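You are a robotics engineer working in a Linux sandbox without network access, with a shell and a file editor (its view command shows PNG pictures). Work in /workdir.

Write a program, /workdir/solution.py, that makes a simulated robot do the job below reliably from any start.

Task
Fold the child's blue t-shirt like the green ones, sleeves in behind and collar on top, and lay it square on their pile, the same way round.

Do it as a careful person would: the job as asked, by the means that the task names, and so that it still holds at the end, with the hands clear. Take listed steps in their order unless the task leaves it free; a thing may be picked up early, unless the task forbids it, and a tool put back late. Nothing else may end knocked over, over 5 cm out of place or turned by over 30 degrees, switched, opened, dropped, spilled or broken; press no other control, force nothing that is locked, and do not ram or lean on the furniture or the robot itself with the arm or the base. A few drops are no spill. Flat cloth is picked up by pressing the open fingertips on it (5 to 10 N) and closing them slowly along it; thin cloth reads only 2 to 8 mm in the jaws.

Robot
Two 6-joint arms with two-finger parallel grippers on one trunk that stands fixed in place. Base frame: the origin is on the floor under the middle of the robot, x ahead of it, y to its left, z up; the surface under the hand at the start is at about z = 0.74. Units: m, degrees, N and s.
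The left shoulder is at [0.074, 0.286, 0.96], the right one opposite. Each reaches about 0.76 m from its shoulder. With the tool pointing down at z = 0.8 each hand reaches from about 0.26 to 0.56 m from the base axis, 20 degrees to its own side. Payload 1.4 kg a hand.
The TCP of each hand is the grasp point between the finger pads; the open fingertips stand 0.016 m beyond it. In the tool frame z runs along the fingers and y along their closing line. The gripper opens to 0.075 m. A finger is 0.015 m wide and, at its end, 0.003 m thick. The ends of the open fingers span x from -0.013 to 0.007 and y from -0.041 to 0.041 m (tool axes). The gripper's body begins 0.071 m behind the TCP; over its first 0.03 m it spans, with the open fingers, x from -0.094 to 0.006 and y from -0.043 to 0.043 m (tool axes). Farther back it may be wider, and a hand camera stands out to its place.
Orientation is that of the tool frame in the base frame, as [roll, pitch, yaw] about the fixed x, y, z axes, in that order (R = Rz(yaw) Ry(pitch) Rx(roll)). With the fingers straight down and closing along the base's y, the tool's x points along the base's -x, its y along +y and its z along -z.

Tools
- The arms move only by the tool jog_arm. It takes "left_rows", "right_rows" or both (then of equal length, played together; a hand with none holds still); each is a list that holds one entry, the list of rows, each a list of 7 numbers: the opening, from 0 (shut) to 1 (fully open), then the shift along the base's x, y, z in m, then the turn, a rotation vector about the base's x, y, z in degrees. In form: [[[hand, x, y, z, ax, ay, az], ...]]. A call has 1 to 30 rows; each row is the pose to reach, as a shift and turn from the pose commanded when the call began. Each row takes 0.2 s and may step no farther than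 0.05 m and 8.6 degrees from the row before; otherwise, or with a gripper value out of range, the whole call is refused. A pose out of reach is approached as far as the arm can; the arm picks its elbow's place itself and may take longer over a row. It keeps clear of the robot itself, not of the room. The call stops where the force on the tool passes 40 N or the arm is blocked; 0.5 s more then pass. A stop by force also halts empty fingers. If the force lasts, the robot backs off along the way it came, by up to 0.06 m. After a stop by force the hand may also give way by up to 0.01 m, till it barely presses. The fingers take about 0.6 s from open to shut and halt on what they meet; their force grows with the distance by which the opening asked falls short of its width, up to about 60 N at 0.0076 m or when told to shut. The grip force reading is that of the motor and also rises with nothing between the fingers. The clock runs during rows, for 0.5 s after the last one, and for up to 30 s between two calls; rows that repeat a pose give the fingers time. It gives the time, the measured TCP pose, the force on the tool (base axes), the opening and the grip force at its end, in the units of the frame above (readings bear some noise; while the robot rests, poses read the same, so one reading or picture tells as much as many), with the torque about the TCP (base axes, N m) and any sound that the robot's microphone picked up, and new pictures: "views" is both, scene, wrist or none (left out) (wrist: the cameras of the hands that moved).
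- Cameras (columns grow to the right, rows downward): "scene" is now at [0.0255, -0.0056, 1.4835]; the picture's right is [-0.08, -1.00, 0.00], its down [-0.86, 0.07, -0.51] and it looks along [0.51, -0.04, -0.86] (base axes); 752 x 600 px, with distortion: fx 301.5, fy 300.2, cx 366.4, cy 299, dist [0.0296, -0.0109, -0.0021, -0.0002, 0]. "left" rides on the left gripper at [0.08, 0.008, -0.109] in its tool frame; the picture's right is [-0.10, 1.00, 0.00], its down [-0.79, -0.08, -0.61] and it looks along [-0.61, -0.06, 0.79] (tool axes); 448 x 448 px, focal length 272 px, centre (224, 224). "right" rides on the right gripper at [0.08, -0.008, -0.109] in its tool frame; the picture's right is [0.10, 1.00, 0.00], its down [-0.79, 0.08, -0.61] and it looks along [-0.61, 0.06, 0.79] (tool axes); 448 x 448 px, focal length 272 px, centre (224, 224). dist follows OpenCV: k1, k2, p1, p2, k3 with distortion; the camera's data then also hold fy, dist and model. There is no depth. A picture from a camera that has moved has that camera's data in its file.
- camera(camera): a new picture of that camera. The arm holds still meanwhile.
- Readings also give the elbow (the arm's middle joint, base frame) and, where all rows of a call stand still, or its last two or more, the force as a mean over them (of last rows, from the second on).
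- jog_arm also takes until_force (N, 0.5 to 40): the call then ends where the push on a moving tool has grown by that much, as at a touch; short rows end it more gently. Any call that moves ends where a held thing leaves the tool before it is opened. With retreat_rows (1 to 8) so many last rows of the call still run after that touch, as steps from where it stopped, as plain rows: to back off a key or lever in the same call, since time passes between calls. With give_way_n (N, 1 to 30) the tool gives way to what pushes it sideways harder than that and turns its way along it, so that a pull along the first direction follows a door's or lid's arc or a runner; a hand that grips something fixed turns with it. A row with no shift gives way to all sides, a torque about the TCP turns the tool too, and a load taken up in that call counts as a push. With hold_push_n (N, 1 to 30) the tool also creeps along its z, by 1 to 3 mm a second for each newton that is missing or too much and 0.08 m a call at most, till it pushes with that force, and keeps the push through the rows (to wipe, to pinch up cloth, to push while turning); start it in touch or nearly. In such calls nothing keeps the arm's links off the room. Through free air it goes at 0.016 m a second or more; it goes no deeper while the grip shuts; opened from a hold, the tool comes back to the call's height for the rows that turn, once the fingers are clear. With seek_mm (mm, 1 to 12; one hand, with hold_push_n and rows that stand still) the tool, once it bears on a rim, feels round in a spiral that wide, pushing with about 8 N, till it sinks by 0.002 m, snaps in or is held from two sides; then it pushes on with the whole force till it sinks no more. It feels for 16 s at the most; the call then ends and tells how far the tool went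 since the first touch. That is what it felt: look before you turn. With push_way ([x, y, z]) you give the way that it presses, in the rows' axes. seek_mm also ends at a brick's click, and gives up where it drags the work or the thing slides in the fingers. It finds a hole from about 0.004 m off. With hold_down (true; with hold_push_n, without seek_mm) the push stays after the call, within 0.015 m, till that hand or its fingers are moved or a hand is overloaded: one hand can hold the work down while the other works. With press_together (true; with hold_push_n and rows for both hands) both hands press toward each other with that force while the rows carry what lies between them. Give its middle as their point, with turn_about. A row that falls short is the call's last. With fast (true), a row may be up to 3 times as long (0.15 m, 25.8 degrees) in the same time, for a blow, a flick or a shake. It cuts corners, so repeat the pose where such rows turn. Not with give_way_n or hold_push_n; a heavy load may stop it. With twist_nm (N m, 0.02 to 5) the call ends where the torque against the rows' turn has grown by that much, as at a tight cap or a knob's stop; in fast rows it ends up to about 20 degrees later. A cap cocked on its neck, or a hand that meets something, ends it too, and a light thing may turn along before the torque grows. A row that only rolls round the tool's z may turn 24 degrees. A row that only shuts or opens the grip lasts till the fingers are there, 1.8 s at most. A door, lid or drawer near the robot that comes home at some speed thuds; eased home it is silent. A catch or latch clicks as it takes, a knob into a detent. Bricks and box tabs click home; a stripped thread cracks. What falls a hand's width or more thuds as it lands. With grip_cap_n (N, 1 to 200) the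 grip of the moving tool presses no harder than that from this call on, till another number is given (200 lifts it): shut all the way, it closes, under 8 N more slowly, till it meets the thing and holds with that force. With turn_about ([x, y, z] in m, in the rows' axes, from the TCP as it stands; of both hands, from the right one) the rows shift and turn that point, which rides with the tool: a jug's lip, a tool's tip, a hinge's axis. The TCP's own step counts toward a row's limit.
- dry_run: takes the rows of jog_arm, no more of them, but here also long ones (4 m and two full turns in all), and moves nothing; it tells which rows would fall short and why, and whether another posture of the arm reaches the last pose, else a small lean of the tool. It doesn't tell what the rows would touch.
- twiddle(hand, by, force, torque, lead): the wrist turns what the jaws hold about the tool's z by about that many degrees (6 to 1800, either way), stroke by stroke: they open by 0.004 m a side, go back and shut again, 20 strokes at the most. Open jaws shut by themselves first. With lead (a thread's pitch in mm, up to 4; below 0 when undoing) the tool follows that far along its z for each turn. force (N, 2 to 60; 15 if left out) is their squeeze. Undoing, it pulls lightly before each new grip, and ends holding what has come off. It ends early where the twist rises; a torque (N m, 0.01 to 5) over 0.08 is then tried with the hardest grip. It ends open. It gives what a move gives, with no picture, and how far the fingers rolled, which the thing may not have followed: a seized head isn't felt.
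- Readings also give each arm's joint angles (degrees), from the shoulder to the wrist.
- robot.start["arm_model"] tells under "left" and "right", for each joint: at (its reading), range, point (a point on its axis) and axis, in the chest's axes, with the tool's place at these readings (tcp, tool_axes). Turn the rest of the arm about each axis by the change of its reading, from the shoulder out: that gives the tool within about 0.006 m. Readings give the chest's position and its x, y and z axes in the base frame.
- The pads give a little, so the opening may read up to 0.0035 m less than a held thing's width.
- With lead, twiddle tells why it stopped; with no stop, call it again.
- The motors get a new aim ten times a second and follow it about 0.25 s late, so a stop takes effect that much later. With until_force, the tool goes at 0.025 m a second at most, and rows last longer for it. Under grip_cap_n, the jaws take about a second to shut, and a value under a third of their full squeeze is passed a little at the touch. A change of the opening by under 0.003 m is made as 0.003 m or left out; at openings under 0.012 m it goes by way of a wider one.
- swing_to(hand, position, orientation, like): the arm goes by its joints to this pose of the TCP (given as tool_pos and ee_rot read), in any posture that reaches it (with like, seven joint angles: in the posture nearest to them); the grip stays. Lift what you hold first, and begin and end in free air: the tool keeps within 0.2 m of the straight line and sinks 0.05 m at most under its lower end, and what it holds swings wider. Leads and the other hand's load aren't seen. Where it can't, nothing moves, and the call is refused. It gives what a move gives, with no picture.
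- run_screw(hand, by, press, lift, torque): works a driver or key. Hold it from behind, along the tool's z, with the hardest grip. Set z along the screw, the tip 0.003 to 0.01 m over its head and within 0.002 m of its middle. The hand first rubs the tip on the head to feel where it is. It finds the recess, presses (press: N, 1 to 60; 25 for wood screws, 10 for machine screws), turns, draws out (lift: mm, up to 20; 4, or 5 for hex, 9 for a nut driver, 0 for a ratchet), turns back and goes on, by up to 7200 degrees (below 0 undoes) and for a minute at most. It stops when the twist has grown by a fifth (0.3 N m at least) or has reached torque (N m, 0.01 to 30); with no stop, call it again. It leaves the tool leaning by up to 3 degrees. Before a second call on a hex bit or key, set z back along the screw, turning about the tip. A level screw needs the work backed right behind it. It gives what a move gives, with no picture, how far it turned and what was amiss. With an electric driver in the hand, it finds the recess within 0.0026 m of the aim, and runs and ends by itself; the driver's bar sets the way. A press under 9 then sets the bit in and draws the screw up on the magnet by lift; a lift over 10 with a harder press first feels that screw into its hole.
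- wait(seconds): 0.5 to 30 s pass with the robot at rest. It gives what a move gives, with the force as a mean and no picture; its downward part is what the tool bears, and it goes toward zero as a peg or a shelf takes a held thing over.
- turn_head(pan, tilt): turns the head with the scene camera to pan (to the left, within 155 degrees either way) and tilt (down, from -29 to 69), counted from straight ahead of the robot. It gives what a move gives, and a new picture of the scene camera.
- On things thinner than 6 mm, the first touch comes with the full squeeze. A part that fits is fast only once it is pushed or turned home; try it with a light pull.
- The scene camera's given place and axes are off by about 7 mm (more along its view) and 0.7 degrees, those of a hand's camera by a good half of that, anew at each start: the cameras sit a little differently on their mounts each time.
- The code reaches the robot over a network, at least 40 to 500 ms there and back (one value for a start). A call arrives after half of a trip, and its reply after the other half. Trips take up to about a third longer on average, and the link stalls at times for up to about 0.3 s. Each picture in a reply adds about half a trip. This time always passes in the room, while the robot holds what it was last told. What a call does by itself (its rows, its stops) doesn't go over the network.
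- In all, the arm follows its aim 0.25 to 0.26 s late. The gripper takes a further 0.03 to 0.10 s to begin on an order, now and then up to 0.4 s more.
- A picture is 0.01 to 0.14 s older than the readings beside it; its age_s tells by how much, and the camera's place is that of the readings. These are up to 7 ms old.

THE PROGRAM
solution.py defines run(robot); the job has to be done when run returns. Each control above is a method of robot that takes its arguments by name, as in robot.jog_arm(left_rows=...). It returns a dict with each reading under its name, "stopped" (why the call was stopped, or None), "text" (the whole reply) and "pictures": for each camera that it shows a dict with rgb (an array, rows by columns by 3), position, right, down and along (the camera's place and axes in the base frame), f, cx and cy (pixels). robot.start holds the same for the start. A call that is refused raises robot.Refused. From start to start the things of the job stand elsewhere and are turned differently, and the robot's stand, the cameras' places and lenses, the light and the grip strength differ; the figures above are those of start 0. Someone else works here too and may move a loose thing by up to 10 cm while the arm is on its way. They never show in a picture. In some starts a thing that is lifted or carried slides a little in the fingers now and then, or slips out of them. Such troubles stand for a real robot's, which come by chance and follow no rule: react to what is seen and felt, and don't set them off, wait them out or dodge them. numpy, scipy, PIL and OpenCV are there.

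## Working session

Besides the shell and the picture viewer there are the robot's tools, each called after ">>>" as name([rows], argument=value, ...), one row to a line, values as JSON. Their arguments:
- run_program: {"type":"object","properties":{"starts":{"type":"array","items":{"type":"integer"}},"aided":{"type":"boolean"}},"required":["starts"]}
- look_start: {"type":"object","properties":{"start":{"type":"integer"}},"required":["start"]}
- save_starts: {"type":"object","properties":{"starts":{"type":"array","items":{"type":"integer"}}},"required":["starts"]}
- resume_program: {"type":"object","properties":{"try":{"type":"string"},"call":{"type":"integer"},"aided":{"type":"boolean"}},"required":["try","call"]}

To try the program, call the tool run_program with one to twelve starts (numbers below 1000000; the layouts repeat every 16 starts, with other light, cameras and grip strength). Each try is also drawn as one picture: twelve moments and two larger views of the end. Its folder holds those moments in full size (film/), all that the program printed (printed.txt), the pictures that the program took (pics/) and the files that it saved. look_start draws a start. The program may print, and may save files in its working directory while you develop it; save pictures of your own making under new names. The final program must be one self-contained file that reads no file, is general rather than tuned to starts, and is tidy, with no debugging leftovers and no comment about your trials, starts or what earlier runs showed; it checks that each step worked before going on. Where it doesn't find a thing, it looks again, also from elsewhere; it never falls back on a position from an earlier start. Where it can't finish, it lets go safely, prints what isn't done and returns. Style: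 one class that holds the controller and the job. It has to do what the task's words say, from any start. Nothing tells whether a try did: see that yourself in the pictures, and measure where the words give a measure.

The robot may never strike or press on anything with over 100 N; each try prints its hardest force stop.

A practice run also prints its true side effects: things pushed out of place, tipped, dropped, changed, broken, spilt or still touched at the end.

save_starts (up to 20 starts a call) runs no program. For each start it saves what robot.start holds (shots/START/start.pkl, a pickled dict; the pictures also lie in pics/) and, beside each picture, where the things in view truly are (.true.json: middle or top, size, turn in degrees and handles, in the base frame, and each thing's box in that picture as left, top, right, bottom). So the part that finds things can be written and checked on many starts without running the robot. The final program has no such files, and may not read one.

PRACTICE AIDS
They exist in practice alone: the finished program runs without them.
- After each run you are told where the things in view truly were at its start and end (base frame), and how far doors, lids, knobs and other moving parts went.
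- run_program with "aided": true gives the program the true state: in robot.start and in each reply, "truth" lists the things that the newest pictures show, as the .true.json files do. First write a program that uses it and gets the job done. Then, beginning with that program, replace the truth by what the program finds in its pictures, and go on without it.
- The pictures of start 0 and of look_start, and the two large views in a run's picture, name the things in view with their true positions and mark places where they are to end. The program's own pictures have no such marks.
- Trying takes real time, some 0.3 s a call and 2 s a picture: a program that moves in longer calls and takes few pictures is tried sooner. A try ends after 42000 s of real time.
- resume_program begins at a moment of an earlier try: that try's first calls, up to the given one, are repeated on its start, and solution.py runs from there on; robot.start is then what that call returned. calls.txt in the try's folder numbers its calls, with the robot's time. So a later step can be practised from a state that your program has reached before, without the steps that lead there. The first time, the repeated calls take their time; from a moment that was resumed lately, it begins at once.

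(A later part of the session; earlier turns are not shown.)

View /workdir/tmp/r.png

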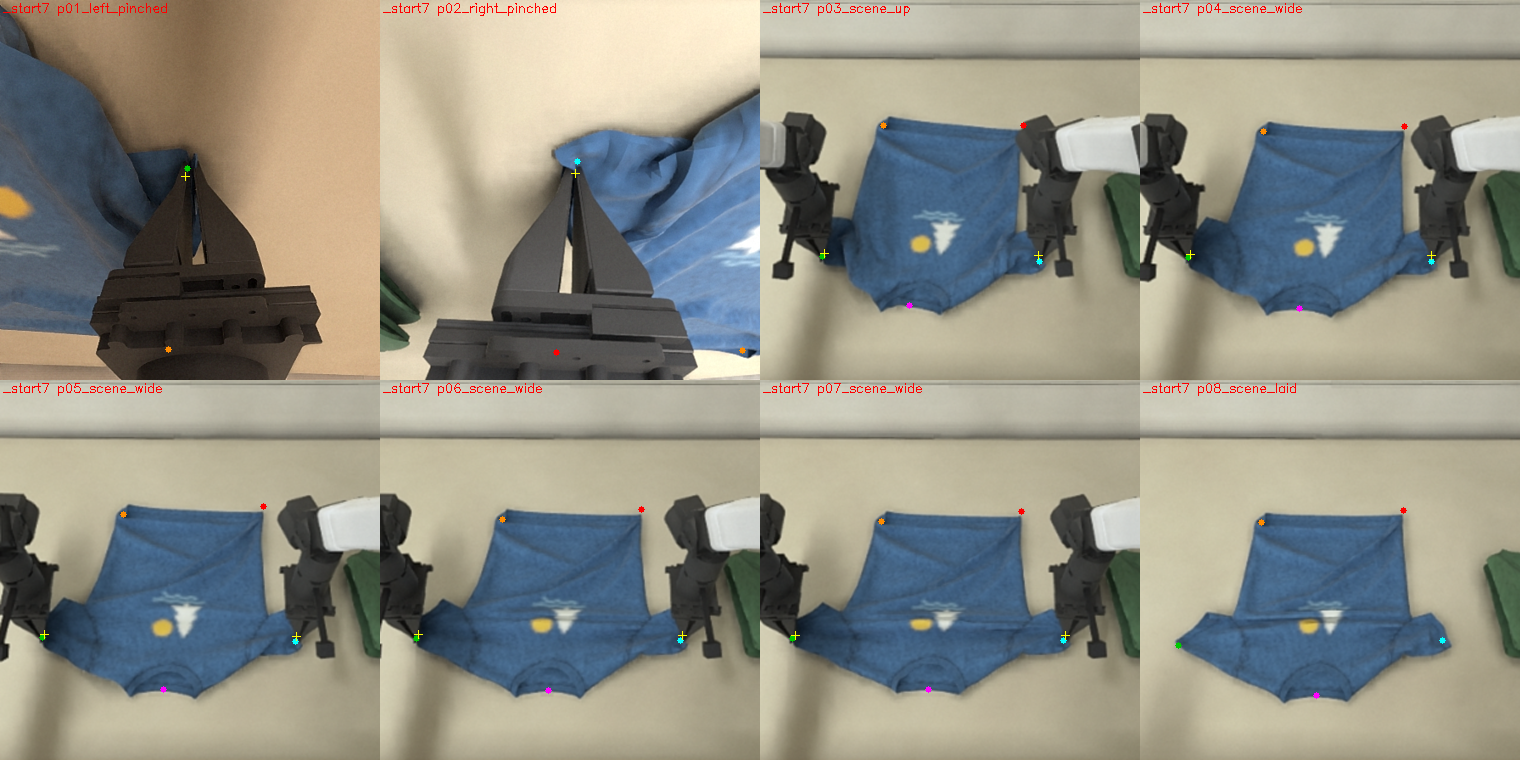

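```bash
cd /workdir; ls; ls dev runs; cat dev/base.py
```

```text
dev
pics
runs
shots
solution.py
start0
tmp
dev:
base.py
chk.py
e1.py
e10.py
e11.py
e12.py
e13.py
e14.py
e15.py
e2.py
e3.py
e4.py
e5.py
e6.py
e7.py
e8.py
e9.py
kin.py
mk.py
mock.py
sh.py
viz.py

runs:
002_start1
003_start9
004_start1
004_start12
004_start13
004_start2
004_start3
004_start5
005_start0
005_start10
005_start13
005_start14
005_start3
005_start9
006_start0
006_start13
006_start14
006_start6
006_start7
006_start9
007_start0
007_start10
007_start11
007_start12
007_start14
007_start2
007_start3
007_start4
007_start6
007_start7
007_start8
007_start9
008_start0
008_start9
009_start7
010_start7
011_start7
012_start7
013_start7
014_start7
015_start7
016_start7
017_start7
018_start7
019_start7
020_start7
import time, pickle
import numpy as np, cv2
from scipy.spatial.transform import Rotation as Rot
np.set_printoptions(precision=3,suppress=True,linewidth=160)
def print(*a,**k):
    with open('log.txt','a') as f: f.write(' '.join(map(str,a))+'\n')
DOWN=np.diag([-1.,1,-1])
BASE={'left':np.array([0.06,0.3]),'right':np.array([0.06,-0.3])}
SIDE={'left':1,'right':-1}; OTHER={'left':'right','right':'left'}
TIP=np.array([-0.003,0,0.016]); ZT=0.74
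RES=0.002; X1=1.1; Y1=0.9
def rot(ax,a): return Rot.from_euler(ax,a,degrees=True).as_matrix()
def ori(head=0,lean=0,roll=0,tilt=0):
    return rot('z',head)@rot('x',tilt)@rot('y',-lean)@rot('z',roll)@DOWN
def ang(d): return np.degrees(np.arctan2(d[1],d[0]))
def az(h,p): return ang(np.array(p[:2])-BASE[h])
def wrap(a): return (a+180)%360-180
def unit(a): return np.array([np.cos(np.radians(a)),np.sin(np.radians(a))])
def P3(p,z): return np.array([p[0],p[1],z])
def joints(h,tip,R):
    W=tip+R@(np.array([-0.044,0,-0.1663])-TIP)
    a=az(h,W); u=P3(unit(a),0); n=P3(unit(a+90),0); z=R[:,2]
    side=np.degrees(np.arcsin(np.clip(z@n,-1,1))); phi=np.arctan2(z@u,-z[2])
    r5=np.linalg.norm(W[:2]-BASE[h])-0.02-0.074*np.sin(phi); z5=W[2]-0.96+0.074*np.cos(phi)
    D=np.hypot(r5,z5); l1,l2=0.264,0.2522; Dc=np.clip(D,0.05,l1+l2-1e-6); t=np.arctan2(r5,z5)
    q2=np.degrees(t-np.arccos((l1*l1+Dc*Dc-l2*l2)/(2*l1*Dc))); q4=np.degrees(t+np.arccos((l2*l2+Dc*Dc-l1*l1)/(2*l2*Dc)))+13.76-q2
    q5=180-np.degrees(phi)-q2-q4; a6=u*np.cos(phi)+np.array([0,0,np.sin(phi)])
    roll=np.degrees(np.arctan2(np.cross(-a6,R[:,0])@z,-a6@R[:,0]))
    return np.array([a,q2,q4,q5,side,roll]),D
def slack(h,tip,R):
    q,D=joints(h,tip,R)
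    return min((0.512-D)*500,88-abs(q[3]),80-abs(q[4]),118-abs(q[5]),118-q[1],q[1]+88,170-q[2],140-abs(q[0]))
def stance(h,tip,head=None,least=0,roll=0,tilt=0):
    head=az(h,tip) if head is None else head
    best=None
    for lean in range(int(least),121,3):
        m=slack(h,tip,ori(head,lean,roll,tilt))
        if m>5: return ori(head,lean,roll,tilt)
        if best is None or m>best[0]: best=(m,lean)
    print('   !no stance',h,tip,head,best)
    return ori(head,best[1],roll,tilt)
def project(cam,P):
    d=np.asarray(P,float)-cam['position']
    z=np.maximum(d@np.array(cam['along']),1e-3); x=d@np.array(cam['right'])/z; y=d@np.array(cam['down'])/z
    if 'dist' in cam:
        k1,k2,p1,p2,k3=cam['dist']; r2=np.minimum(x*x+y*y,4); g=1+k1*r2+k2*r2**2+k3*r2**3
        x,y=x*g+2*p1*x*y+p2*(r2+2*x*x),y*g+p1*(r2+2*y*y)+2*p2*x*y
    return np.stack([cam['cx']+cam['f']*x,cam['cy']+cam.get('fy',cam['f'])*y],-1)
def rays(cam,uv):
    K=np.array([[cam['f'],0,cam['cx']],[0,cam.get('fy',cam['f']),cam['cy']],[0,0,1.]])
    xy=cv2.undistortPoints(np.asarray(uv,float).reshape(-1,1,2),K,np.array(cam.get('dist',np.zeros(5)),float)).reshape(-1,2)
    return xy[:,:1]*cam['right']+xy[:,1:]*cam['down']+cam['along']
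def onplane(cam,uv,z):
    d=rays(cam,uv); return (cam['position']+d*((z-cam['position'][2])/np.minimum(d[:,2],-0.05))[:,None])[:,:2]
def blue(rgb):
    f=cv2.GaussianBlur(rgb.astype(np.float32),(0,0),0.7); r,g,b=f[...,0],f[...,1],f[...,2]
    m=((b-r)>0.12*(b+r)+3)&(b>g)
    n,lab,st,_=cv2.connectedComponentsWithStats(m.astype(np.uint8))
    return np.isin(lab,[i for i in range(1,n) if st[i,4]>40])
def bluepts(cam):
    v,u=np.nonzero(blue(cam['rgb'])); return np.c_[u,v]
def green(rgb):
    f=cv2.GaussianBlur(rgb.astype(np.float32),(0,0),0.7); r,g,b=f[...,0],f[...,1],f[...,2]
    m=((g-r)>0.07*(g+r)+2)&((g-b)>0.07*(g+b)+2)
    m=cv2.morphologyEx(m.astype(np.uint8),cv2.MORPH_OPEN,np.ones((3,3),np.uint8))
    n,lab,st,_=cv2.connectedComponentsWithStats(m)
    return lab==1+np.argmax(st[1:,4]) if n>1 else m>0
def find_tip(cam,bg,tip,R):
    """pixel of the shut fingertips, from the picture and one without the hand"""
    uv=project(cam,tip); e=uv-project(cam,tip-R[:,2]*0.04); e/=np.linalg.norm(e)
    a=cam['rgb'].astype(np.float32).max(2); b=bg['rgb'].astype(np.float32).max(2)
    S=4; g=np.arange(-22*S,22*S+1)/S; U,V=np.meshgrid(uv[0]+g,uv[1]+g); U=U.astype(np.float32); V=V.astype(np.float32)
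    q=cv2.remap(a/np.maximum(b,1),U,V,cv2.INTER_LINEAR)
    lo,hi=np.percentile(q,2),np.percentile(q,70)
    n,lab,st,_=cv2.connectedComponentsWithStats((q<(lo+hi)/2).astype(np.uint8))
    if n<2 or lo>0.6*hi: return None
    k=max(range(1,n),key=lambda i:((lab==i)&(np.hypot(U-uv[0]+12*e[0],V-uv[1]+12*e[1])<12)).sum())
    P=np.c_[U[lab==k],V[lab==k]]; s=P@e
    return P[s>s.max()-1.5].mean(0)

from scipy.optimize import least_squares
def norm(v): return np.linalg.norm(v,axis=-1)
class B:
    def __init__(s,robot):
        s.r=robot; s.last=robot.start; s.open={h:min(1,max(0,robot.start[h+'_gripper_width']/0.075)) for h in BASE}
        for h in BASE:
            if s.open[h]<0.2: s.open[h]=0
        s.n=0; s.t0=time.time(); s.cmd={}; s.fix=np.zeros(6); s.off={h:np.zeros(3) for h in BASE}
        for h in BASE: s.sync(h)
    def sync(s,h): s.cmd[h]=(s.tip(h),s.R(h))
    def R(s,h): return rot('xyz',s.last[h+'_ee_rot'])
    def tip(s,h): return np.array(s.last[h+'_tool_pos'])+s.R(h)@TIP+s.off[h]
    def width(s,h): return s.last[h+'_gripper_width']
    def note(s,tag,rep,hands=BASE):
        if 'left_tool_pos' in rep: s.last=rep
        o=f"{tag} t={s.last['t']:.1f} wall={time.time()-s.t0:.0f}"+(f" STOP={rep.get('stopped')}" if rep.get('stopped') else '')
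        for h in hands: o+=f" | {h[0]} {s.tip(h)} e{np.round(1000*(s.tip(h)-s.cmd[h][0])).astype(int)} F{np.round(s.last[h+'_force']).astype(int)} w{s.last[h+'_gripper_width']*1000:.1f}"
        print(o)
        for l in rep['text'].split('\n'):
            if not l.startswith(('t:','left_','right_','chest','head pan','left joints','right joints','truth','stopped')): print('     >',l[:200])
        return rep
    def path(s,tag,speed=0.047,hold=0,turn=8.3,**kw):
        """ways: lists of (tip, R[, opening[, rows]])"""
        ways={h:kw.pop(h) for h in BASE if h in kw}
        tcp=lambda c:(np.array(c[0])-c[1]@TIP,c[1])
        cur={h:tcp(s.cmd[h]) for h in ways}; ref=dict(cur); seq={h:[] for h in ways}
        for i in range(len(next(iter(ways.values())))):
            n=1; goal={}
            for h in ways:
                w=ways[h][i]; p,R=goal[h]=tcp(w)
                if len(w)>2 and w[2] is not None: s.open[h]=w[2]
                n=max(n,w[3] if len(w)>3 else 1,int(np.ceil(norm(p-cur[h][0])/speed)),int(np.ceil(np.degrees(Rot.from_matrix(R@cur[h][1].T).magnitude())/turn)))
            for h in ways:
                p,R=goal[h];p0,R0=cur[h];w=Rot.from_matrix(R@R0.T).as_rotvec()
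                for k in range(1,n+1): seq[h].append((p0+(p-p0)*k/n,Rot.from_rotvec(w*k/n).as_matrix()@R0,s.open[h]))
                cur[h]=(p,R)
        for h in ways: seq[h]+=[seq[h][-1]]*hold
        N=len(seq[h])
        for a in range(0,N,30):
            args={}
            for h in ways:
                args[h+'_rows']=[[[float(o),*map(float,p-ref[h][0]),*map(float,Rot.from_matrix(R@ref[h][1].T).as_rotvec(degrees=True))] for p,R,o in seq[h][a:a+30]]]
                ref[h]=seq[h][a:a+30][-1]; s.cmd[h]=(ref[h][0]+ref[h][1]@TIP,ref[h][1])
            rep=s.note(tag,s.r.jog_arm(**args,**kw),ways)
            for h in ways:
                if h+' hand out of reach' in rep['text'] and norm(s.tip(h)-s.cmd[h][0])>0.006: s.sync(h)
            if rep['stopped']:
                for h in ways: s.sync(h)
            s.dump()
            if rep['stopped']: break
        return rep
    def dump(s):
        with open('state.txt','a') as f: f.write(repr(dict(t=s.last['t'],cmd={h:(s.cmd[h][0].tolist(),s.cmd[h][1].tolist()) for h in BASE},open={h:float(s.open[h]) for h in BASE},fix=s.fix.tolist(),off={h:s.off[h].tolist() for h in BASE}))+'\n')
    def resync(s):
        for h in BASE:
            if norm(s.tip(h)-s.cmd[h][0])>0.015 or Rot.from_matrix(s.R(h)@s.cmd[h][1].T).magnitude()>0.06: print('  resync',h); s.sync(h)
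    def fixed(s,c,f=None):
        f=s.fix if f is None else f; Q=Rot.from_rotvec(f[3:]).as_matrix()
        return dict(c,position=c['position']+f[:3],**{k:Q@c[k] for k in('right','down','along')})
    def pic(s,cam,tag=''):
        rep=s.r.camera(camera=cam); s.n+=1; c=rep['pictures'][cam]
        if cam=='scene': c=s.fixed(c)
        tr=rep.get('truth',[]); tr=tr['things'] if isinstance(tr,dict) else tr
        pickle.dump(dict(c,truth=tr,tips={h:s.tip(h) for h in BASE},Rs={h:s.R(h) for h in BASE},open=dict(s.open)),open(f'p{s.n:02d}_{cam}_{tag}.pkl','wb'))
        for t in tr:
            if 'blue' in t['name']:
                s.truth=t; s.K=K=np.array(t['own_corners']+[t['neck']])
                print(f'   pic{s.n} truth',K.tolist(),t['lies_open'],t['top_z'],*[f'{h[0]} {norm(K-s.tip(h))}' for h in BASE if s.open[h]==0])
        return c
    def parkpose(s,h): return (np.array([0.2,0.55*SIDE[h],0.98]),ori(60*SIDE[h],10))
    def park(s,*hs):
        w={}
        for h in hs:
            p,R=s.cmd[h]; q=P3(p,max(p[2],0.88)); w[h]=[(q,R if slack(h,q,R)>0 else stance(h,q)),s.parkpose(h)]
        s.path('park',**w); s.resync()
    def calibrate(s,bg):
        edge=np.array([0.010,0,0]); obs=[]
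        bright=cv2.erode(((bg['rgb'].max(2)>100)&~blue(bg['rgb'])&~green(bg['rgb'])).astype(np.uint8),np.ones((25,25),np.uint8))
        for h in BASE:
            C=[P3(BASE[h]+r*unit(a*SIDE[h]),0.84) for r in (0.28,0.36,0.44) for a in range(-60,31,10)]
            C=[p for p in C if p[0]>0.27 and bright[tuple(np.clip(project(bg,p)[::-1].astype(int),0,[599,751]))]]
            pts=[]
            for want in ([0.5,0.3],[0.45,0.1],[0.3,0.05]):
                want=np.array(want)*[1,SIDE[h]]; C2=[p for p in C if all(norm(p-q)>0.08 for q in pts)]
                if C2: pts.append(min(C2,key=lambda p:norm(p[:2]-want)))
            for p in pts:
                s.path('cal',**{h:[(p,ori(az(h,p)),0)]},hold=1); c=s.r.camera(camera='scene')['pictures']['scene']
                t=s.tip(h)+s.R(h)@edge; uv=find_tip(c,bg,t,s.R(h))
                if uv is not None: obs.append((h,t,uv))
            s.park(h)
        def res(x):
            c=s.fixed(bg,x[:6]); o={'left':x[6:9],'right':x[9:]}
            return np.concatenate([(project(c,t+o[h])-uv)/1.2 for h,t,uv in obs]+[x[:3]/0.007,x[3:6]/0.01,x[6:]/np.tile([0.003,0.003,0.002],2)])
        r=least_squares(res,np.zeros(12),loss='soft_l1',f_scale=2,x_scale=0.01); s.fix=r.x[:6]
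        s.off={'left':r.x[6:9]*[1,1,0],'right':r.x[9:]*[1,1,0]}
        for h in BASE: s.sync(h)
        print('cal',r.x*1000,r.fun[:2*len(obs)])
    def pinch(s,targets,opening=0.6,push=7,high=0.80,look=False):
        """targets: hand -> (xy, head)"""
        w={}; w2={}
        for h,(p,hd) in targets.items():
            R=stance(h,P3(p,0.78),hd); c=s.cmd[h][0]; mid=P3((c[:2]+2*p)/3,max(high+0.04,min(c[2],0.9)))
            w[h]=[(mid,R if slack(h,mid,R)>0 else stance(h,mid),opening),(P3(p,high),R)]
            deep=push*norm(p-BASE[h])/170; lo=P3(p-unit(az(h,p))*deep*0.55,ZT+0.003-deep); j=np.array([0,0,0.0025])
            w2[h]=[(P3(p,ZT+0.015),R),(lo,R,None,2),(lo+j,R)]+[(lo+j*(k%2),R,opening*max(k,0)/6) for k in (6,5,4,3,2,1,0,-1,-2)]
        if look:
            s.path('over',**w)
            for h in targets: s.pic(h,'over')
            s.path('pinch',**w2)
        else: s.path('pinch',**{h:w[h]+w2[h] for h in w})
    def release(s,*hs,opening=0.5,back=None):
        w={}
        for h in hs:
            p,R=s.cmd[h]; q=p-R[:,2]*0.03+[0,0,0.02]; q2=P3(q,max(q[2],0.86))
            w[h]=[(p,R,opening),(p,R),(q,R),(q2,R if slack(h,q2,R)>0 else stance(h,q2))]
        return w
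HAND=np.array([[-0.004,0,0.004,0.018],[-0.02,0,-0.04,0.04],[-0.044,0,-0.085,0.06],[-0.044,0,-0.13,0.035],[-0.044,0,-0.166,0.04],[0.085,0,-0.112,0.025],[0.04,0,-0.12,0.012]])
def balls(h,tip,R):
    q,D=joints(h,tip,R); u=P3(unit(q[0]),0); up=np.array([0,0,1.]); dirn=lambda a:u*np.sin(np.radians(a))+up*np.cos(np.radians(a))
    S=P3(BASE[h],0.96)+0.02*u; E=S+0.264*dirn(q[1]); F=E+0.06*dirn(q[1]+q[2]-90); P5=F+0.245*dirn(q[1]+q[2])
    C=tip+(HAND[:,:3]-TIP)@R.T; J6=C[4]+0.045*dirn(q[1]+q[2]+q[3]-90)
    arm=[(J6,0.04),(P5,0.048)]+[(P5+(F-P5)*k/4,0.04) for k in (1,2,3,4)]+[(E,0.05),((E+S)/2,0.04)]
    return np.r_[np.c_[C,HAND[:,3]],[[*c,r] for c,r in arm]]
def gap(a,b): return (norm(a[:,None,:3]-b[None,:,:3])-a[:,None,3]-b[None,:,3]).min()
def bodygap(a):
    d=np.abs(a[:9,:3]-[0,0,0.87])-[0.15,0.41,0.015]
    return (norm(np.maximum(d,0))-a[:9,3]).min()

def outline(cam,z=ZT+0.005):
    m=blue(cam['rgb']).astype(np.uint8); cs,_=cv2.findContours(m,cv2.RETR_EXTERNAL,cv2.CHAIN_APPROX_NONE)
    return onplane(cam,max(cs,key=cv2.contourArea)[:,0],z)
def resumed(robot,cal):
    b=B(robot); x=np.array(cal)/1000; b.fix=x[:6]; b.off={'left':x[6:9]*[1,1,0],'right':x[9:]*[1,1,0]}
    for h in BASE: b.sync(h)
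    return b
CAL7=[-2.004,1.983,7.636,-0.496,-0.901,-7.293,1.411,-4.727,-0.071,-1.024,4.042,-0.479]
def arc(h,p,q,hd,top,end=0.762,n=5,tilt=0,z0=ZT+0.01):
    w=[]
    for k in range(1,n+1):
        a=np.pi*k/n; f=(1-np.cos(a))/2; t=P3(p+(q-p)*f,z0+(end-z0)*f+top*np.sin(a)); w.append((t,stance(h,t,hd,tilt=tilt*k/n)))
    return w

def restore(robot):
    b=B(robot); b.fix=np.array(STATE['fix']); b.open=STATE['open']
    b.off={h:np.array(STATE['off'][h]) for h in BASE}; b.cmd={h:tuple(map(np.array,STATE['cmd'][h])) for h in BASE}
    return b
def pinchN(b,T,opening=0.55,push=7,z=ZT,high=0.81,tag='pinch'):
    """T: hand -> (xy,R); closing axis may be tilted: the lower finger touches"""
    W={}
    for h,(p,R) in T.items():
        dz=abs(R[2,1])*0.075/2; c=b.cmd[h][0]; mid=P3((c[:2]+2*p)/3,0.88)
        deep=push*norm(p-BASE[h])/170; lo=P3(p-unit(az(h,p))*deep*0.6,z+0.003-deep); j=np.array([0,0,0.0025]); up=np.array([0,0,dz])
        w=[(mid,R if slack(h,mid,R)>0 else stance(h,mid),opening),(P3(p,high),R),(P3(p,z+0.018)+up*opening,R)]
        w2=[(lo+up*opening,R,None,2),(lo+up*opening+j,R)]+[(lo+j*(k%2)+up*opening*max(k,0)/6,R,opening*max(k,0)/6) for k in (6,5,4,3,2,1,0,-1)]
        W[h]=(w,w2)
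    b.path('over',**{h:W[h][0] for h in W}); b.path(tag,**{h:W[h][1] for h in W})
def showgap(W):
    for a,c in zip(W['left'],W['right']): print('   gap',a[0],c[0],round(gap(balls('left',a[0],a[1]),balls('right',c[0],c[1])),3),round(slack('left',a[0],a[1])),round(slack('right',c[0],c[1])))
def scoop(b,T,bite=0.03,gap0=0.012,opening=1.0,push=4,z=ZT,tag='scoop'):
    """T: hand -> (edge xy, inward unit, R). The lower fingertip slides from outside the edge to bite inside it."""
    W={}
    for h,(p,e,R) in T.items():
        y=R[:,1]*np.sign(R[:2,1]@e); deep=push*norm(p-BASE[h])/170; slip=unit(az(h,p))*deep*0.6
        at=lambda s,o,dz:P3(p+e*s,z+0.003+dz)+y*0.0375*o
        c=b.cmd[h][0]; top=at(-gap0,opening,0.06); mid=P3((c[:2]+2*top[:2])/3,0.89)
        w=[(mid,R if slack(h,mid,R)>0 else stance(h,mid),opening),(top,R),(at(-gap0,opening,0.012),R)]
        w2=[(at(-gap0,opening,-deep)-P3(slip,0),R,None,2)]
        for k in range(1,11):
            f=min(k/8,1); o=opening*(1-min(max(k-1,0)/8,1)); w2.append((at(-gap0+(bite+gap0)*f,o,-deep+0.0025*(k==10))-P3(slip,0),R,o))
        W[h]=(w,w2)
    b.path('over',**{h:W[h][0] for h in W}); b.path(tag,**{h:W[h][1] for h in W})
def hp(h,x,y,z,least=0,head=None):
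    p=np.array([x,y,z]); return (p,stance(h,p,az(h,p)*0.7 if head is None else head,least))
def both(b,tag,yc,d,pts,**kw):
    return b.path(tag,**{h:[hp(h,x,yc+SIDE[h]*d/2,z,l) for x,z,l in pts] for h in BASE},**kw)
def taut(b,yc,d,pt,dmax=0.56,lag=0.022,step=0.03):
    while d<dmax:
        m=b.tip('left')[1]-b.tip('right')[1]; print('   gap',round(d,3),round(m,3))
        if d-m>lag: return m+0.004
        d+=step; both(b,'wider',yc,d,[pt])
    return d
def hq(h,x,y,z,least=0,k=0.0):
    p=np.array([x,y,z]); return (p,stance(h,p,az(h,p)*k,least,roll=-90*SIDE[h]))
def both2(b,tag,yc,d,pts,**kw):
    return b.path(tag,**{h:[hq(h,p[0],yc+SIDE[h]*d/2,p[1],p[2],0.5*min(1,max(0,(p[0]-0.4)/0.2)))+tuple(p[3:]) for p in pts] for h in BASE},**kw)
def taut2(b,yc,d,pt,dmax=0.56,lag=0.022,step=0.03):
    while d<dmax:
        m=b.tip('left')[1]-b.tip('right')[1]; print('   gap',round(d,3),round(m,3))
        if d-m>lag: return m+0.004
        d+=step; both2(b,'wider',yc,d,[pt])
    return d
```

```bash
cd /workdir; for f in mk.py sh.py viz.py chk.py e5.py e8.py e9.py e14.py e15.py; do echo "=== $f"; cat dev/$f; done
```

```text
=== mk.py
import sys
tr,call,*files=sys.argv[1:]
t=[float(l.split()[1]) for l in open(f'/workdir/runs/{tr}/calls.txt') if l.split()[0]==call][0]
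st=min((eval(l) for l in open(f'/workdir/runs/{tr}/state.txt')),key=lambda s:abs(s['t']-t)); print(t,st['t'])
open('/workdir/solution.py','w').write(f'STATE={st!r}\n'+''.join(open('/workdir/dev/'+f).read() for f in files))
=== sh.py
import sys,glob,os; sys.path.insert(0,'/workdir/dev'); import viz
R=sorted(glob.glob('/workdir/runs/*'))[-1]
print(''.join(l[:150].rstrip()+'\n' for l in open(R+'/log.txt') if 'truth' not in l or len(sys.argv)>6))
n,size,x,y,w=map(int,sys.argv[1:6])
viz.sheet([viz.show(f,'raw',size,(x,y,w)) for f in sorted(glob.glob(R+'/p*.pkl'))],n,'/workdir/tmp/r.png')
=== viz.py
import numpy as np, cv2, pickle, json
def project(cam,P):
    d=np.asarray(P,float)-cam['position']
    z=d@np.array(cam['along']); x=d@np.array(cam['right'])/z; y=d@np.array(cam['down'])/z
    if 'dist' in cam:
        k1,k2,p1,p2,k3=cam['dist']; r2=np.minimum(x*x+y*y,4); g=1+k1*r2+k2*r2**2+k3*r2**3
        x,y=x*g+2*p1*x*y+p2*(r2+2*x*x),y*g+p1*(r2+2*y*y)+2*p2*x*y
    return np.stack([cam['cx']+cam['f']*x,cam['cy']+cam.get('fy',cam['f'])*y],-1)
def top(cam,z=0.742,res=0.002,xr=(-0.1,1.0),yr=(-0.9,0.8)):
    X,Y=np.meshgrid(np.arange(xr[1],xr[0],-res),np.arange(yr[1],yr[0],-res),indexing='ij')
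    uv=project(cam,np.stack([X,Y,np.full_like(X,z)],-1)).astype(np.float32)
    return cv2.remap(np.ascontiguousarray(cam['rgb']),uv[...,0],uv[...,1],cv2.INTER_CUBIC), (lambda p:(int(round((yr[1]-p[1])/res)),int(round((xr[1]-p[0])/res))))
def load(png):
    c=json.load(open(png[:-4]+'.json')); c['rgb']=cv2.imread(png)[...,::-1]; return c
def sheet(ims,n,path):
    h=max(i.shape[0] for i in ims); w=max(i.shape[1] for i in ims)
    W=np.zeros((h*((len(ims)+n-1)//n),w*n,3),np.uint8)
    for k,i in enumerate(ims): W[k//n*h:k//n*h+i.shape[0],k%n*w:k%n*w+i.shape[1]]=i
    cv2.imwrite(path,W[...,::-1])
COL=[(255,0,0),(255,140,0),(0,200,0),(0,255,255),(255,0,255)]
def keys(c):
    for t in c.get('truth',[]):
        if 'blue' in t['name']: return np.array(t['own_corners']+[t['neck']])
    return []
def show(f,mode='raw',size=400,crop=None):
    c=pickle.load(open(f,'rb')); K=keys(c)
    if mode=='top':
        im,px=top(c,res=0.75/size,xr=(0.15,0.9),yr=(-0.35,0.4) if crop is None else crop); im=im.copy()
        for k,col in zip(K,COL): cv2.circle(im,px(k),3,col,-1)
    else:
        im=np.ascontiguousarray(c['rgb']); o=np.zeros(2)
        if 'dist' in c:
            x0,y0,w=crop or (176,40,400); im=im[y0:y0+w,x0:x0+w]; o=np.array([x0,y0])
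        k_=size/im.shape[0]; im=cv2.resize(im,None,fx=k_,fy=k_,interpolation=cv2.INTER_CUBIC)
        for k,col in zip(K,COL): cv2.circle(im,tuple(((project(c,k)-o)*k_).astype(int).tolist()),3,col,-1)
        for h,t in c.get('tips',{}).items(): cv2.drawMarker(im,tuple(np.clip((project(c,t)-o)*k_,-1e4,1e4).astype(int).tolist()),(255,255,0),0,8)
    cv2.putText(im,f.split('/')[-2][-7:]+' '+f.split('/')[-1][:-4],(3,12),0,.42,(255,0,0),1)
    return im
if __name__=='__main__':
    import sys,glob
    n=int(sys.argv[1]); size=int(sys.argv[2]); ims=[]
    for a in sys.argv[3:]:
        mode='raw'
        if a.startswith('top:'): mode='top'; a=a[4:]
        for f in sorted(glob.glob(a)): ims.append(show(f,mode,size))
    sheet(ims,n,'/workdir/tmp/r.png')
=== chk.py
import sys,pickle,glob; sys.path.insert(0,'/workdir/dev'); import mock,numpy as np
pic=pickle.load(open(sys.argv[1],'rb')); m=mock.load(); r=mock.Robot(int(sys.argv[2]),lambda s,c:pic)
if hasattr(m,'STATE'):
    from scipy.spatial.transform import Rotation as Rot
    for h in ('left','right'):
        p,R=map(np.array,m.STATE['cmd'][h]); r.st[h+'_tool_pos']=list(p-R@m.TIP); r.st[h+'_ee_rot']=list(Rot.from_matrix(R).as_euler('xyz',degrees=True))
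    r.start=r.st
m.run(r); print(''.join(l for l in open('log.txt') if '!' in l),'ok',r.st['t'])
=== e5.py
LAY={0:(.461,-.023),2:(.554,-.13),3:(.488,.094),4:(.497,.095),6:(.497,-.086),7:(.445,-.035),8:(.513,-.131),9:(.454,-.022),10:(.413,-.151),11:(.527,-.16),12:(.433,-.046),13:(.436,.221),14:(.441,-.004),15:(.456,-.132),1:(.412,-.279),5:(.461,.237)}
def outline(cam,z=ZT+0.005):
    m=blue(cam['rgb']).astype(np.uint8); cs,_=cv2.findContours(m,cv2.RETR_EXTERNAL,cv2.CHAIN_APPROX_NONE)
    return onplane(cam,max(cs,key=cv2.contourArea)[:,0],z)
def inset(O,p,d=0.015):
    near=O[norm(O-p)<0.05].mean(0); c=O.mean(0); e=near-p+0.1*(c-p)/norm(c-p)*0.05
    return p+e/norm(e)*d
def hold_pose(h,x,y,z,least=0): 
    p=np.array([x,y,z]); return (p,stance(h,p,-SIDE[h]*15,least))
def both(b,tag,yc,d,pts,**kw):
    return b.path(tag,**{h:[hold_pose(h,x,yc+SIDE[h]*d/2,z,l) for x,z,l in pts] for h in BASE},**kw)
def spread(b,pl,pr,yc,style,dmax=0.56):
    b.pinch({'left':(pl,az('left',pl)),'right':(pr,az('right',pr))},high=0.83)
    d=max(norm(pl-pr)+0.03,0.2); x0=0.25 if style=='away' else 0.36
    w={}
    for h in BASE:
        p=P3(b.cmd[h][0],0.88); w[h]=[(p,stance(h,p)),hold_pose(h,x0,yc+SIDE[h]*d/2,1.13,45)]
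    b.path('lift',**w)
    while d<dmax:
        m=b.tip('left')[1]-b.tip('right')[1]; print('   gap',round(d,3),round(m,3))
        if d-m>0.014: d=m-0.005; break
        if min(b.width(h) for h in BASE)<0.001: break
        d+=0.045; both(b,'wider',yc,d,[(x0,1.13,45)])
    b.pic('scene','taut')
    if style=='fling':
        both(b,'fling',yc,d,[(0.48,1.13,48),(0.61,1.10,51),(0.58,0.99,45),(0.50,0.89,39),(0.43,0.83,33),(0.38,0.80,30),(0.34,0.78,27),(0.30,0.765,24)],speed=0.148,turn=25,fast=True)
    elif style=='drag':
        both(b,'drag',yc,d,[(0.55,1.13,45),(0.70,1.10,60),(0.55,0.93,42),(0.42,0.81,30),(0.30,0.765,24)])
    else:
        both(b,'away',yc,d,[(0.38,0.98,36),(0.52,0.84,30),(0.63,0.765,30)])
    w=b.release('left','right')
    b.path('release',**{h:w[h]+[b.parkpose(h)] for h in w}); b.resync()
def arc(b,h,p,q,hd,top,end=0.762,n=5):
    w=[]
    for k in range(1,n+1):
        a=np.pi*k/n; f=(1-np.cos(a))/2; t=P3(p+(q-p)*f,ZT+0.01+(end-ZT-0.01)*f+top*np.sin(a)); w.append((t,stance(h,t,hd)))
    return w
def run(robot):
    b=B(robot)
    b.path('park',**{h:[b.parkpose(h)] for h in BASE})
    robot.turn_head(pan=0,tilt=58)
    cam=b.pic('scene','heap'); lane=min(LAY,key=lambda k:norm(np.array(LAY[k])-b.truth['centre'][:2]))
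    style={0:'fling',2:'drag',3:'away',4:'fling',6:'drag',7:'away',8:'fling',9:'drag',10:'fling',11:'away',12:'fling',14:'drag'}[lane]; print('lane',lane,style)
    b.calibrate(cam); cam=b.pic('scene','heap')
    v,u=np.nonzero(green(cam['rgb'])); G=onplane(cam,np.c_[u,v],0.775); yc=max(0.02,G[:,1].max()+0.28)
    flat=False
    for it in range(6):
        O=outline(cam); K=b.K[:,:2]
        ex=[norm(O-k).min()<0.018 and all(norm(k-K[j])>0.04 for j in range(4) if j!=i) for i,k in enumerate(K[:4])]
        ok=lambda p:min(norm(p-BASE[h]) for h in BASE)<0.66
        ex=[e and ok(k) for e,k in zip(ex,K)]
        if it and b.truth['lies_open']>0.85 and K[4,0]-K[:2,0].mean()>0.28: flat=True; break
        if it==5: break
        st=style
        if it==0: pair=[O[np.argmax(O[:,1])],O[np.argmin(O[:,1])]]; why='ends'
        else:
            for i,j in ((0,1),(0,3),(1,2),(2,3),(0,2),(1,3)):
                if ex[i] and ex[j]: pair=[K[i],K[j]]; why=(i,j); break
            else:
                O2=np.array([p for p in O if ok(p)]); ks=[i for i in range(4) if ex[i]]
                p=K[ks[0]] if ks else O2[np.argmax(norm(O2-O.mean(0)))]
                pair=[p,O2[np.argmax(norm(O2-p))]]; why=('far',ks[:1])
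            if why==(0,1) and st=='away': st='drag'
        pair=[inset(O,p) for p in pair]
        if max(norm(pair[0]-BASE['left']),norm(pair[1]-BASE['right']))+0.3*(pair[1][1]-pair[0][1])>max(norm(pair[1]-BASE['left']),norm(pair[0]-BASE['right']))+0.3*(pair[0][1]-pair[1][1]): pair=pair[::-1]
        print('ITER',it,why,ex,pair)
        spread(b,pair[0],pair[1],yc,st)
        cam=b.pic('scene',f'laid{it}')
    if not flat: return
    K=b.K[:,:2]; o=K[:2].mean(0); L=norm(K[4]-o); V=(K[4]-o)/L; U=np.array([-V[1],V[0]]); hd=ang(V)
    print('FLAT',L,[( (k-o)@U,(k-o)@V) for k in K])
    half=0.085
    for h in BASE:
        sd=SIDE[h]; S=max(K[2:4],key=lambda k:sd*(k-o)@U); su,sv=abs((S-o)@U)-0.03,(S-o)@V-0.025
        p=o+U*sd*su+V*sv; q=o+U*sd*(2*half-su)+V*(sv-0.01)
        b.pinch({h:(p,hd)},opening=0.55,look=True)
        b.path('sleeve',**{h:arc(b,h,p,q,hd,0.07)})
        b.path('release',**b.release(h,opening=0.4))
        H=max(K[:2],key=lambda k:sd*(k-o)@U); su=abs((H-o)@U)-0.008
        p=o+U*sd*su+V*0.02; q=o+U*sd*(2*half-su)+V*0.02
        b.pinch({h:(p,hd)},opening=0.5,look=True)
        b.path('hem',**{h:arc(b,h,p,q,hd,0.035,0.757)})
        w=b.release(h,opening=0.35); b.path('release',**{h:w[h]+[b.parkpose(h)]}); b.resync()
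        cam=b.pic('scene','side')
    vf=L-0.215
    P={h:o+U*SIDE[h]*(half-0.005)+V*0.02 for h in BASE}
    b.pinch({h:(P[h],hd) for h in BASE},opening=0.6,look=True)
    b.path('bottom',**{h:arc(b,h,P[h],P[h]+V*2*(vf-0.02),hd,vf*0.7,0.775,6) for h in BASE})
    w=b.release('left','right',opening=0.4); b.path('release',**{h:w[h]+[b.parkpose(h)] for h in w}); b.resync()
    b.pic('scene','folded')
=== e8.py
def stretch(b,P,hd,z,opening=0.5,dmax=0.52,endz=0.752,shift=(0,0)):
    b.pinch({h:(P[h],hd[h]) for h in BASE},opening=opening)
    e=(P['left']-P['right']); d=norm(e); e/=d; c=(P['left']+P['right'])/2
    def go(tag,d,z):
        return b.path(tag,**{h:[(P3(c+SIDE[h]*e*d/2,z),stance(h,P3(c+SIDE[h]*e*d/2,z),hd[h]))] for h in BASE},speed=0.03)
    go('up',d,z)
    while d<dmax:
        d+=0.03; go('wider',d,z); m=(b.tip('left')-b.tip('right'))[:2]@e; print('   gap',round(d,3),round(m,3))
        if d-m>0.025: break
    c=c+shift
    go('down',m,endz)
    w=b.release('left','right',opening=0.4)
    b.path('release',**{h:w[h]+[b.parkpose(h)] for h in w}); b.resync()
def run(robot):
    b=resumed(robot,CAL7)
    cam=b.pic('scene','s0'); O=outline(cam); F=O[O[:,0]>0.48]
    P={'left':F[np.argmax(F[:,1]+0.1*F[:,0])]-[-0.02,0.010],'right':F[np.argmin(F[:,1]-0.3*F[:,0])]+[0.0,0.010]}
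    print(P)
    stretch(b,P,{'left':0,'right':0},0.762,shift=(0.015,0))
    b.pic('scene','s1')
    K=b.K[:,:2]; o=K[:2].mean(0); L=norm(K[4]-o); V=(K[4]-o)/L; U=np.array([-V[1],V[0]]); hd=ang(V)
    print('FLAT',L,[( (k-o)@U,(k-o)@V) for k in K])
    half=0.088
    for h in BASE:
        cam=b.pic('scene','s2'); O=outline(cam); Q=np.c_[(O-o)@U,(O-o)@V]
        sd=SIDE[h]; F=Q[Q[:,1]>0.2]; S=F[np.argmax(sd*F[:,0]+0.3*F[:,1])]; su,sv=abs(S[0])-0.012,S[1]-0.005
        p=o+U*sd*su+V*sv; q=o+U*sd*(2*half-su+0.02)+V*sv
        b.pinch({h:(p,hd)},opening=0.5)
        b.path('sleeve',**{h:arc(h,p,q,hd,0.08,0.768,6)})
        w=b.release(h,opening=0.4); b.path('release',**{h:w[h]+[b.parkpose(h)]}); b.resync()
        cam=b.pic('scene','sleeve'); O=outline(cam); Q=np.c_[(O-o)@U,(O-o)@V]
        F=Q[(Q[:,1]<0.04)]; su=(sd*F[:,0]).max()-0.006
        p=o+U*sd*su+V*0.02; q=o+U*sd*(2*half-su+0.015)+V*0.02
        b.pinch({h:(p,hd)},opening=0.45)
        b.pic(h,'hem')
        b.path('hem',**{h:arc(h,p,q,hd,0.035,0.76,tilt=sd*30)},speed=0.03)
        b.pic(h,'hem')
        w=b.release(h,opening=0.3); b.path('release',**{h:w[h]+[b.parkpose(h)]}); b.resync()
    b.pic('scene','sides')
=== e9.py
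def run(robot):
    b=restore(robot)
    cam=b.pic('scene','s0')
    P={'left':np.array([0.318,0.118]),'right':np.array([0.318,-0.048])}
    pinchN(b,{h:(P[h],ori(0,10)) for h in BASE},0.45)
    for h in BASE: b.pic(h,'pinched')
    W={}
    for h in BASE:
        p=P[h]-[0.035,0]; q=np.array([0.635,0.055+SIDE[h]*0.083]); w=[(P3(P[h],0.765),ori(0,5)),(P3(p,0.775),ori(0,0))]
        for k in range(1,9):
            a=np.pi*k/8; f=(1-np.cos(a))/2; t=P3(p+(q-p)*f,0.772+0.16*np.sin(a)); w.append((t,stance(h,t,az(h,t)*f*0.7)))
        W[h]=w
    showgap(W)
    b.path('fold',**{h:W[h][:6] for h in W}); b.pic('scene','mid'); b.path('fold',**{h:W[h][6:] for h in W})
    for h in BASE: b.pic(h,'down')
    w=b.release('left','right',opening=0.35); b.path('release',**{h:w[h]+[b.parkpose(h)] for h in w}); b.resync()
    cam=b.pic('scene','folded')
=== e14.py
def run(robot):
    b=resumed(robot,CAL7); yc=0.04
    P={'left':np.array([0.288,0.152]),'right':np.array([0.280,-0.102])}
    pinchN(b,{h:(P[h]+[0.003,0],ori(0,0,-90*SIDE[h])) for h in BASE},opening=0.5,push=6)
    for h in BASE: b.pic(h,'pinched')
    if min(b.width(h) for h in BASE)<0.0008: return
    d=0.25
    both2(b,'lift',yc,d,[(0.30,0.80,5),(0.40,1.0,30),(0.36,1.19,50)])
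    d=taut2(b,yc,d,(0.36,1.19,50))
    both2(b,'set',yc,d,[(0.36,1.19,50)]); b.pic('scene','taut')
    both2(b,'away',yc,d,[(0.26,1.19,50),(0.26,1.14,45),(0.42,0.99,30),(0.56,0.86,30),(0.66,0.785,45),(0.69,0.765,50)])
    for h in BASE: b.pic(h,'down')
    both2(b,'release',yc,d,[(0.69,0.768,50,0.2,2),(0.73,0.765,60),(0.72,0.82,60),(0.6,0.9,45)])
    b.path('park',**{h:[b.parkpose(h)] for h in BASE}); b.resync()
    b.pic('scene','laid')
=== e15.py
def run(robot):
    b=restore(robot)
    P={'left':np.array([0.408,0.236]),'right':np.array([0.402,-0.118])}
    pinchN(b,{h:(P[h],ori(0,0)) for h in BASE},opening=0.5,push=6)
    for h in BASE: b.pic(h,'pinched')
    if min(b.width(h) for h in BASE)<0.0008: return
    yc=0.068; d=0.37
    def go(tag,d,z,x=0.40): b.path(tag,**{h:[(np.array([x,yc+SIDE[h]*d/2,z]),ori(0,0))] for h in BASE},speed=0.025)
    go('up',d,0.758); b.pic('scene','up')
    d=0.40
    while d<0.5:
        d+=0.02; go('wider',d,0.758); m=b.tip('left')[1]-b.tip('right')[1]; print('   gap',round(d,3),round(m,3)); b.pic('scene','wide')
        if d-m>0.008: break
    go('down',m,0.748)
    w=b.release('left','right',opening=0.4); b.path('release',**{h:w[h]+[b.parkpose(h)] for h in w}); b.resync()
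    b.pic('scene','laid')
```

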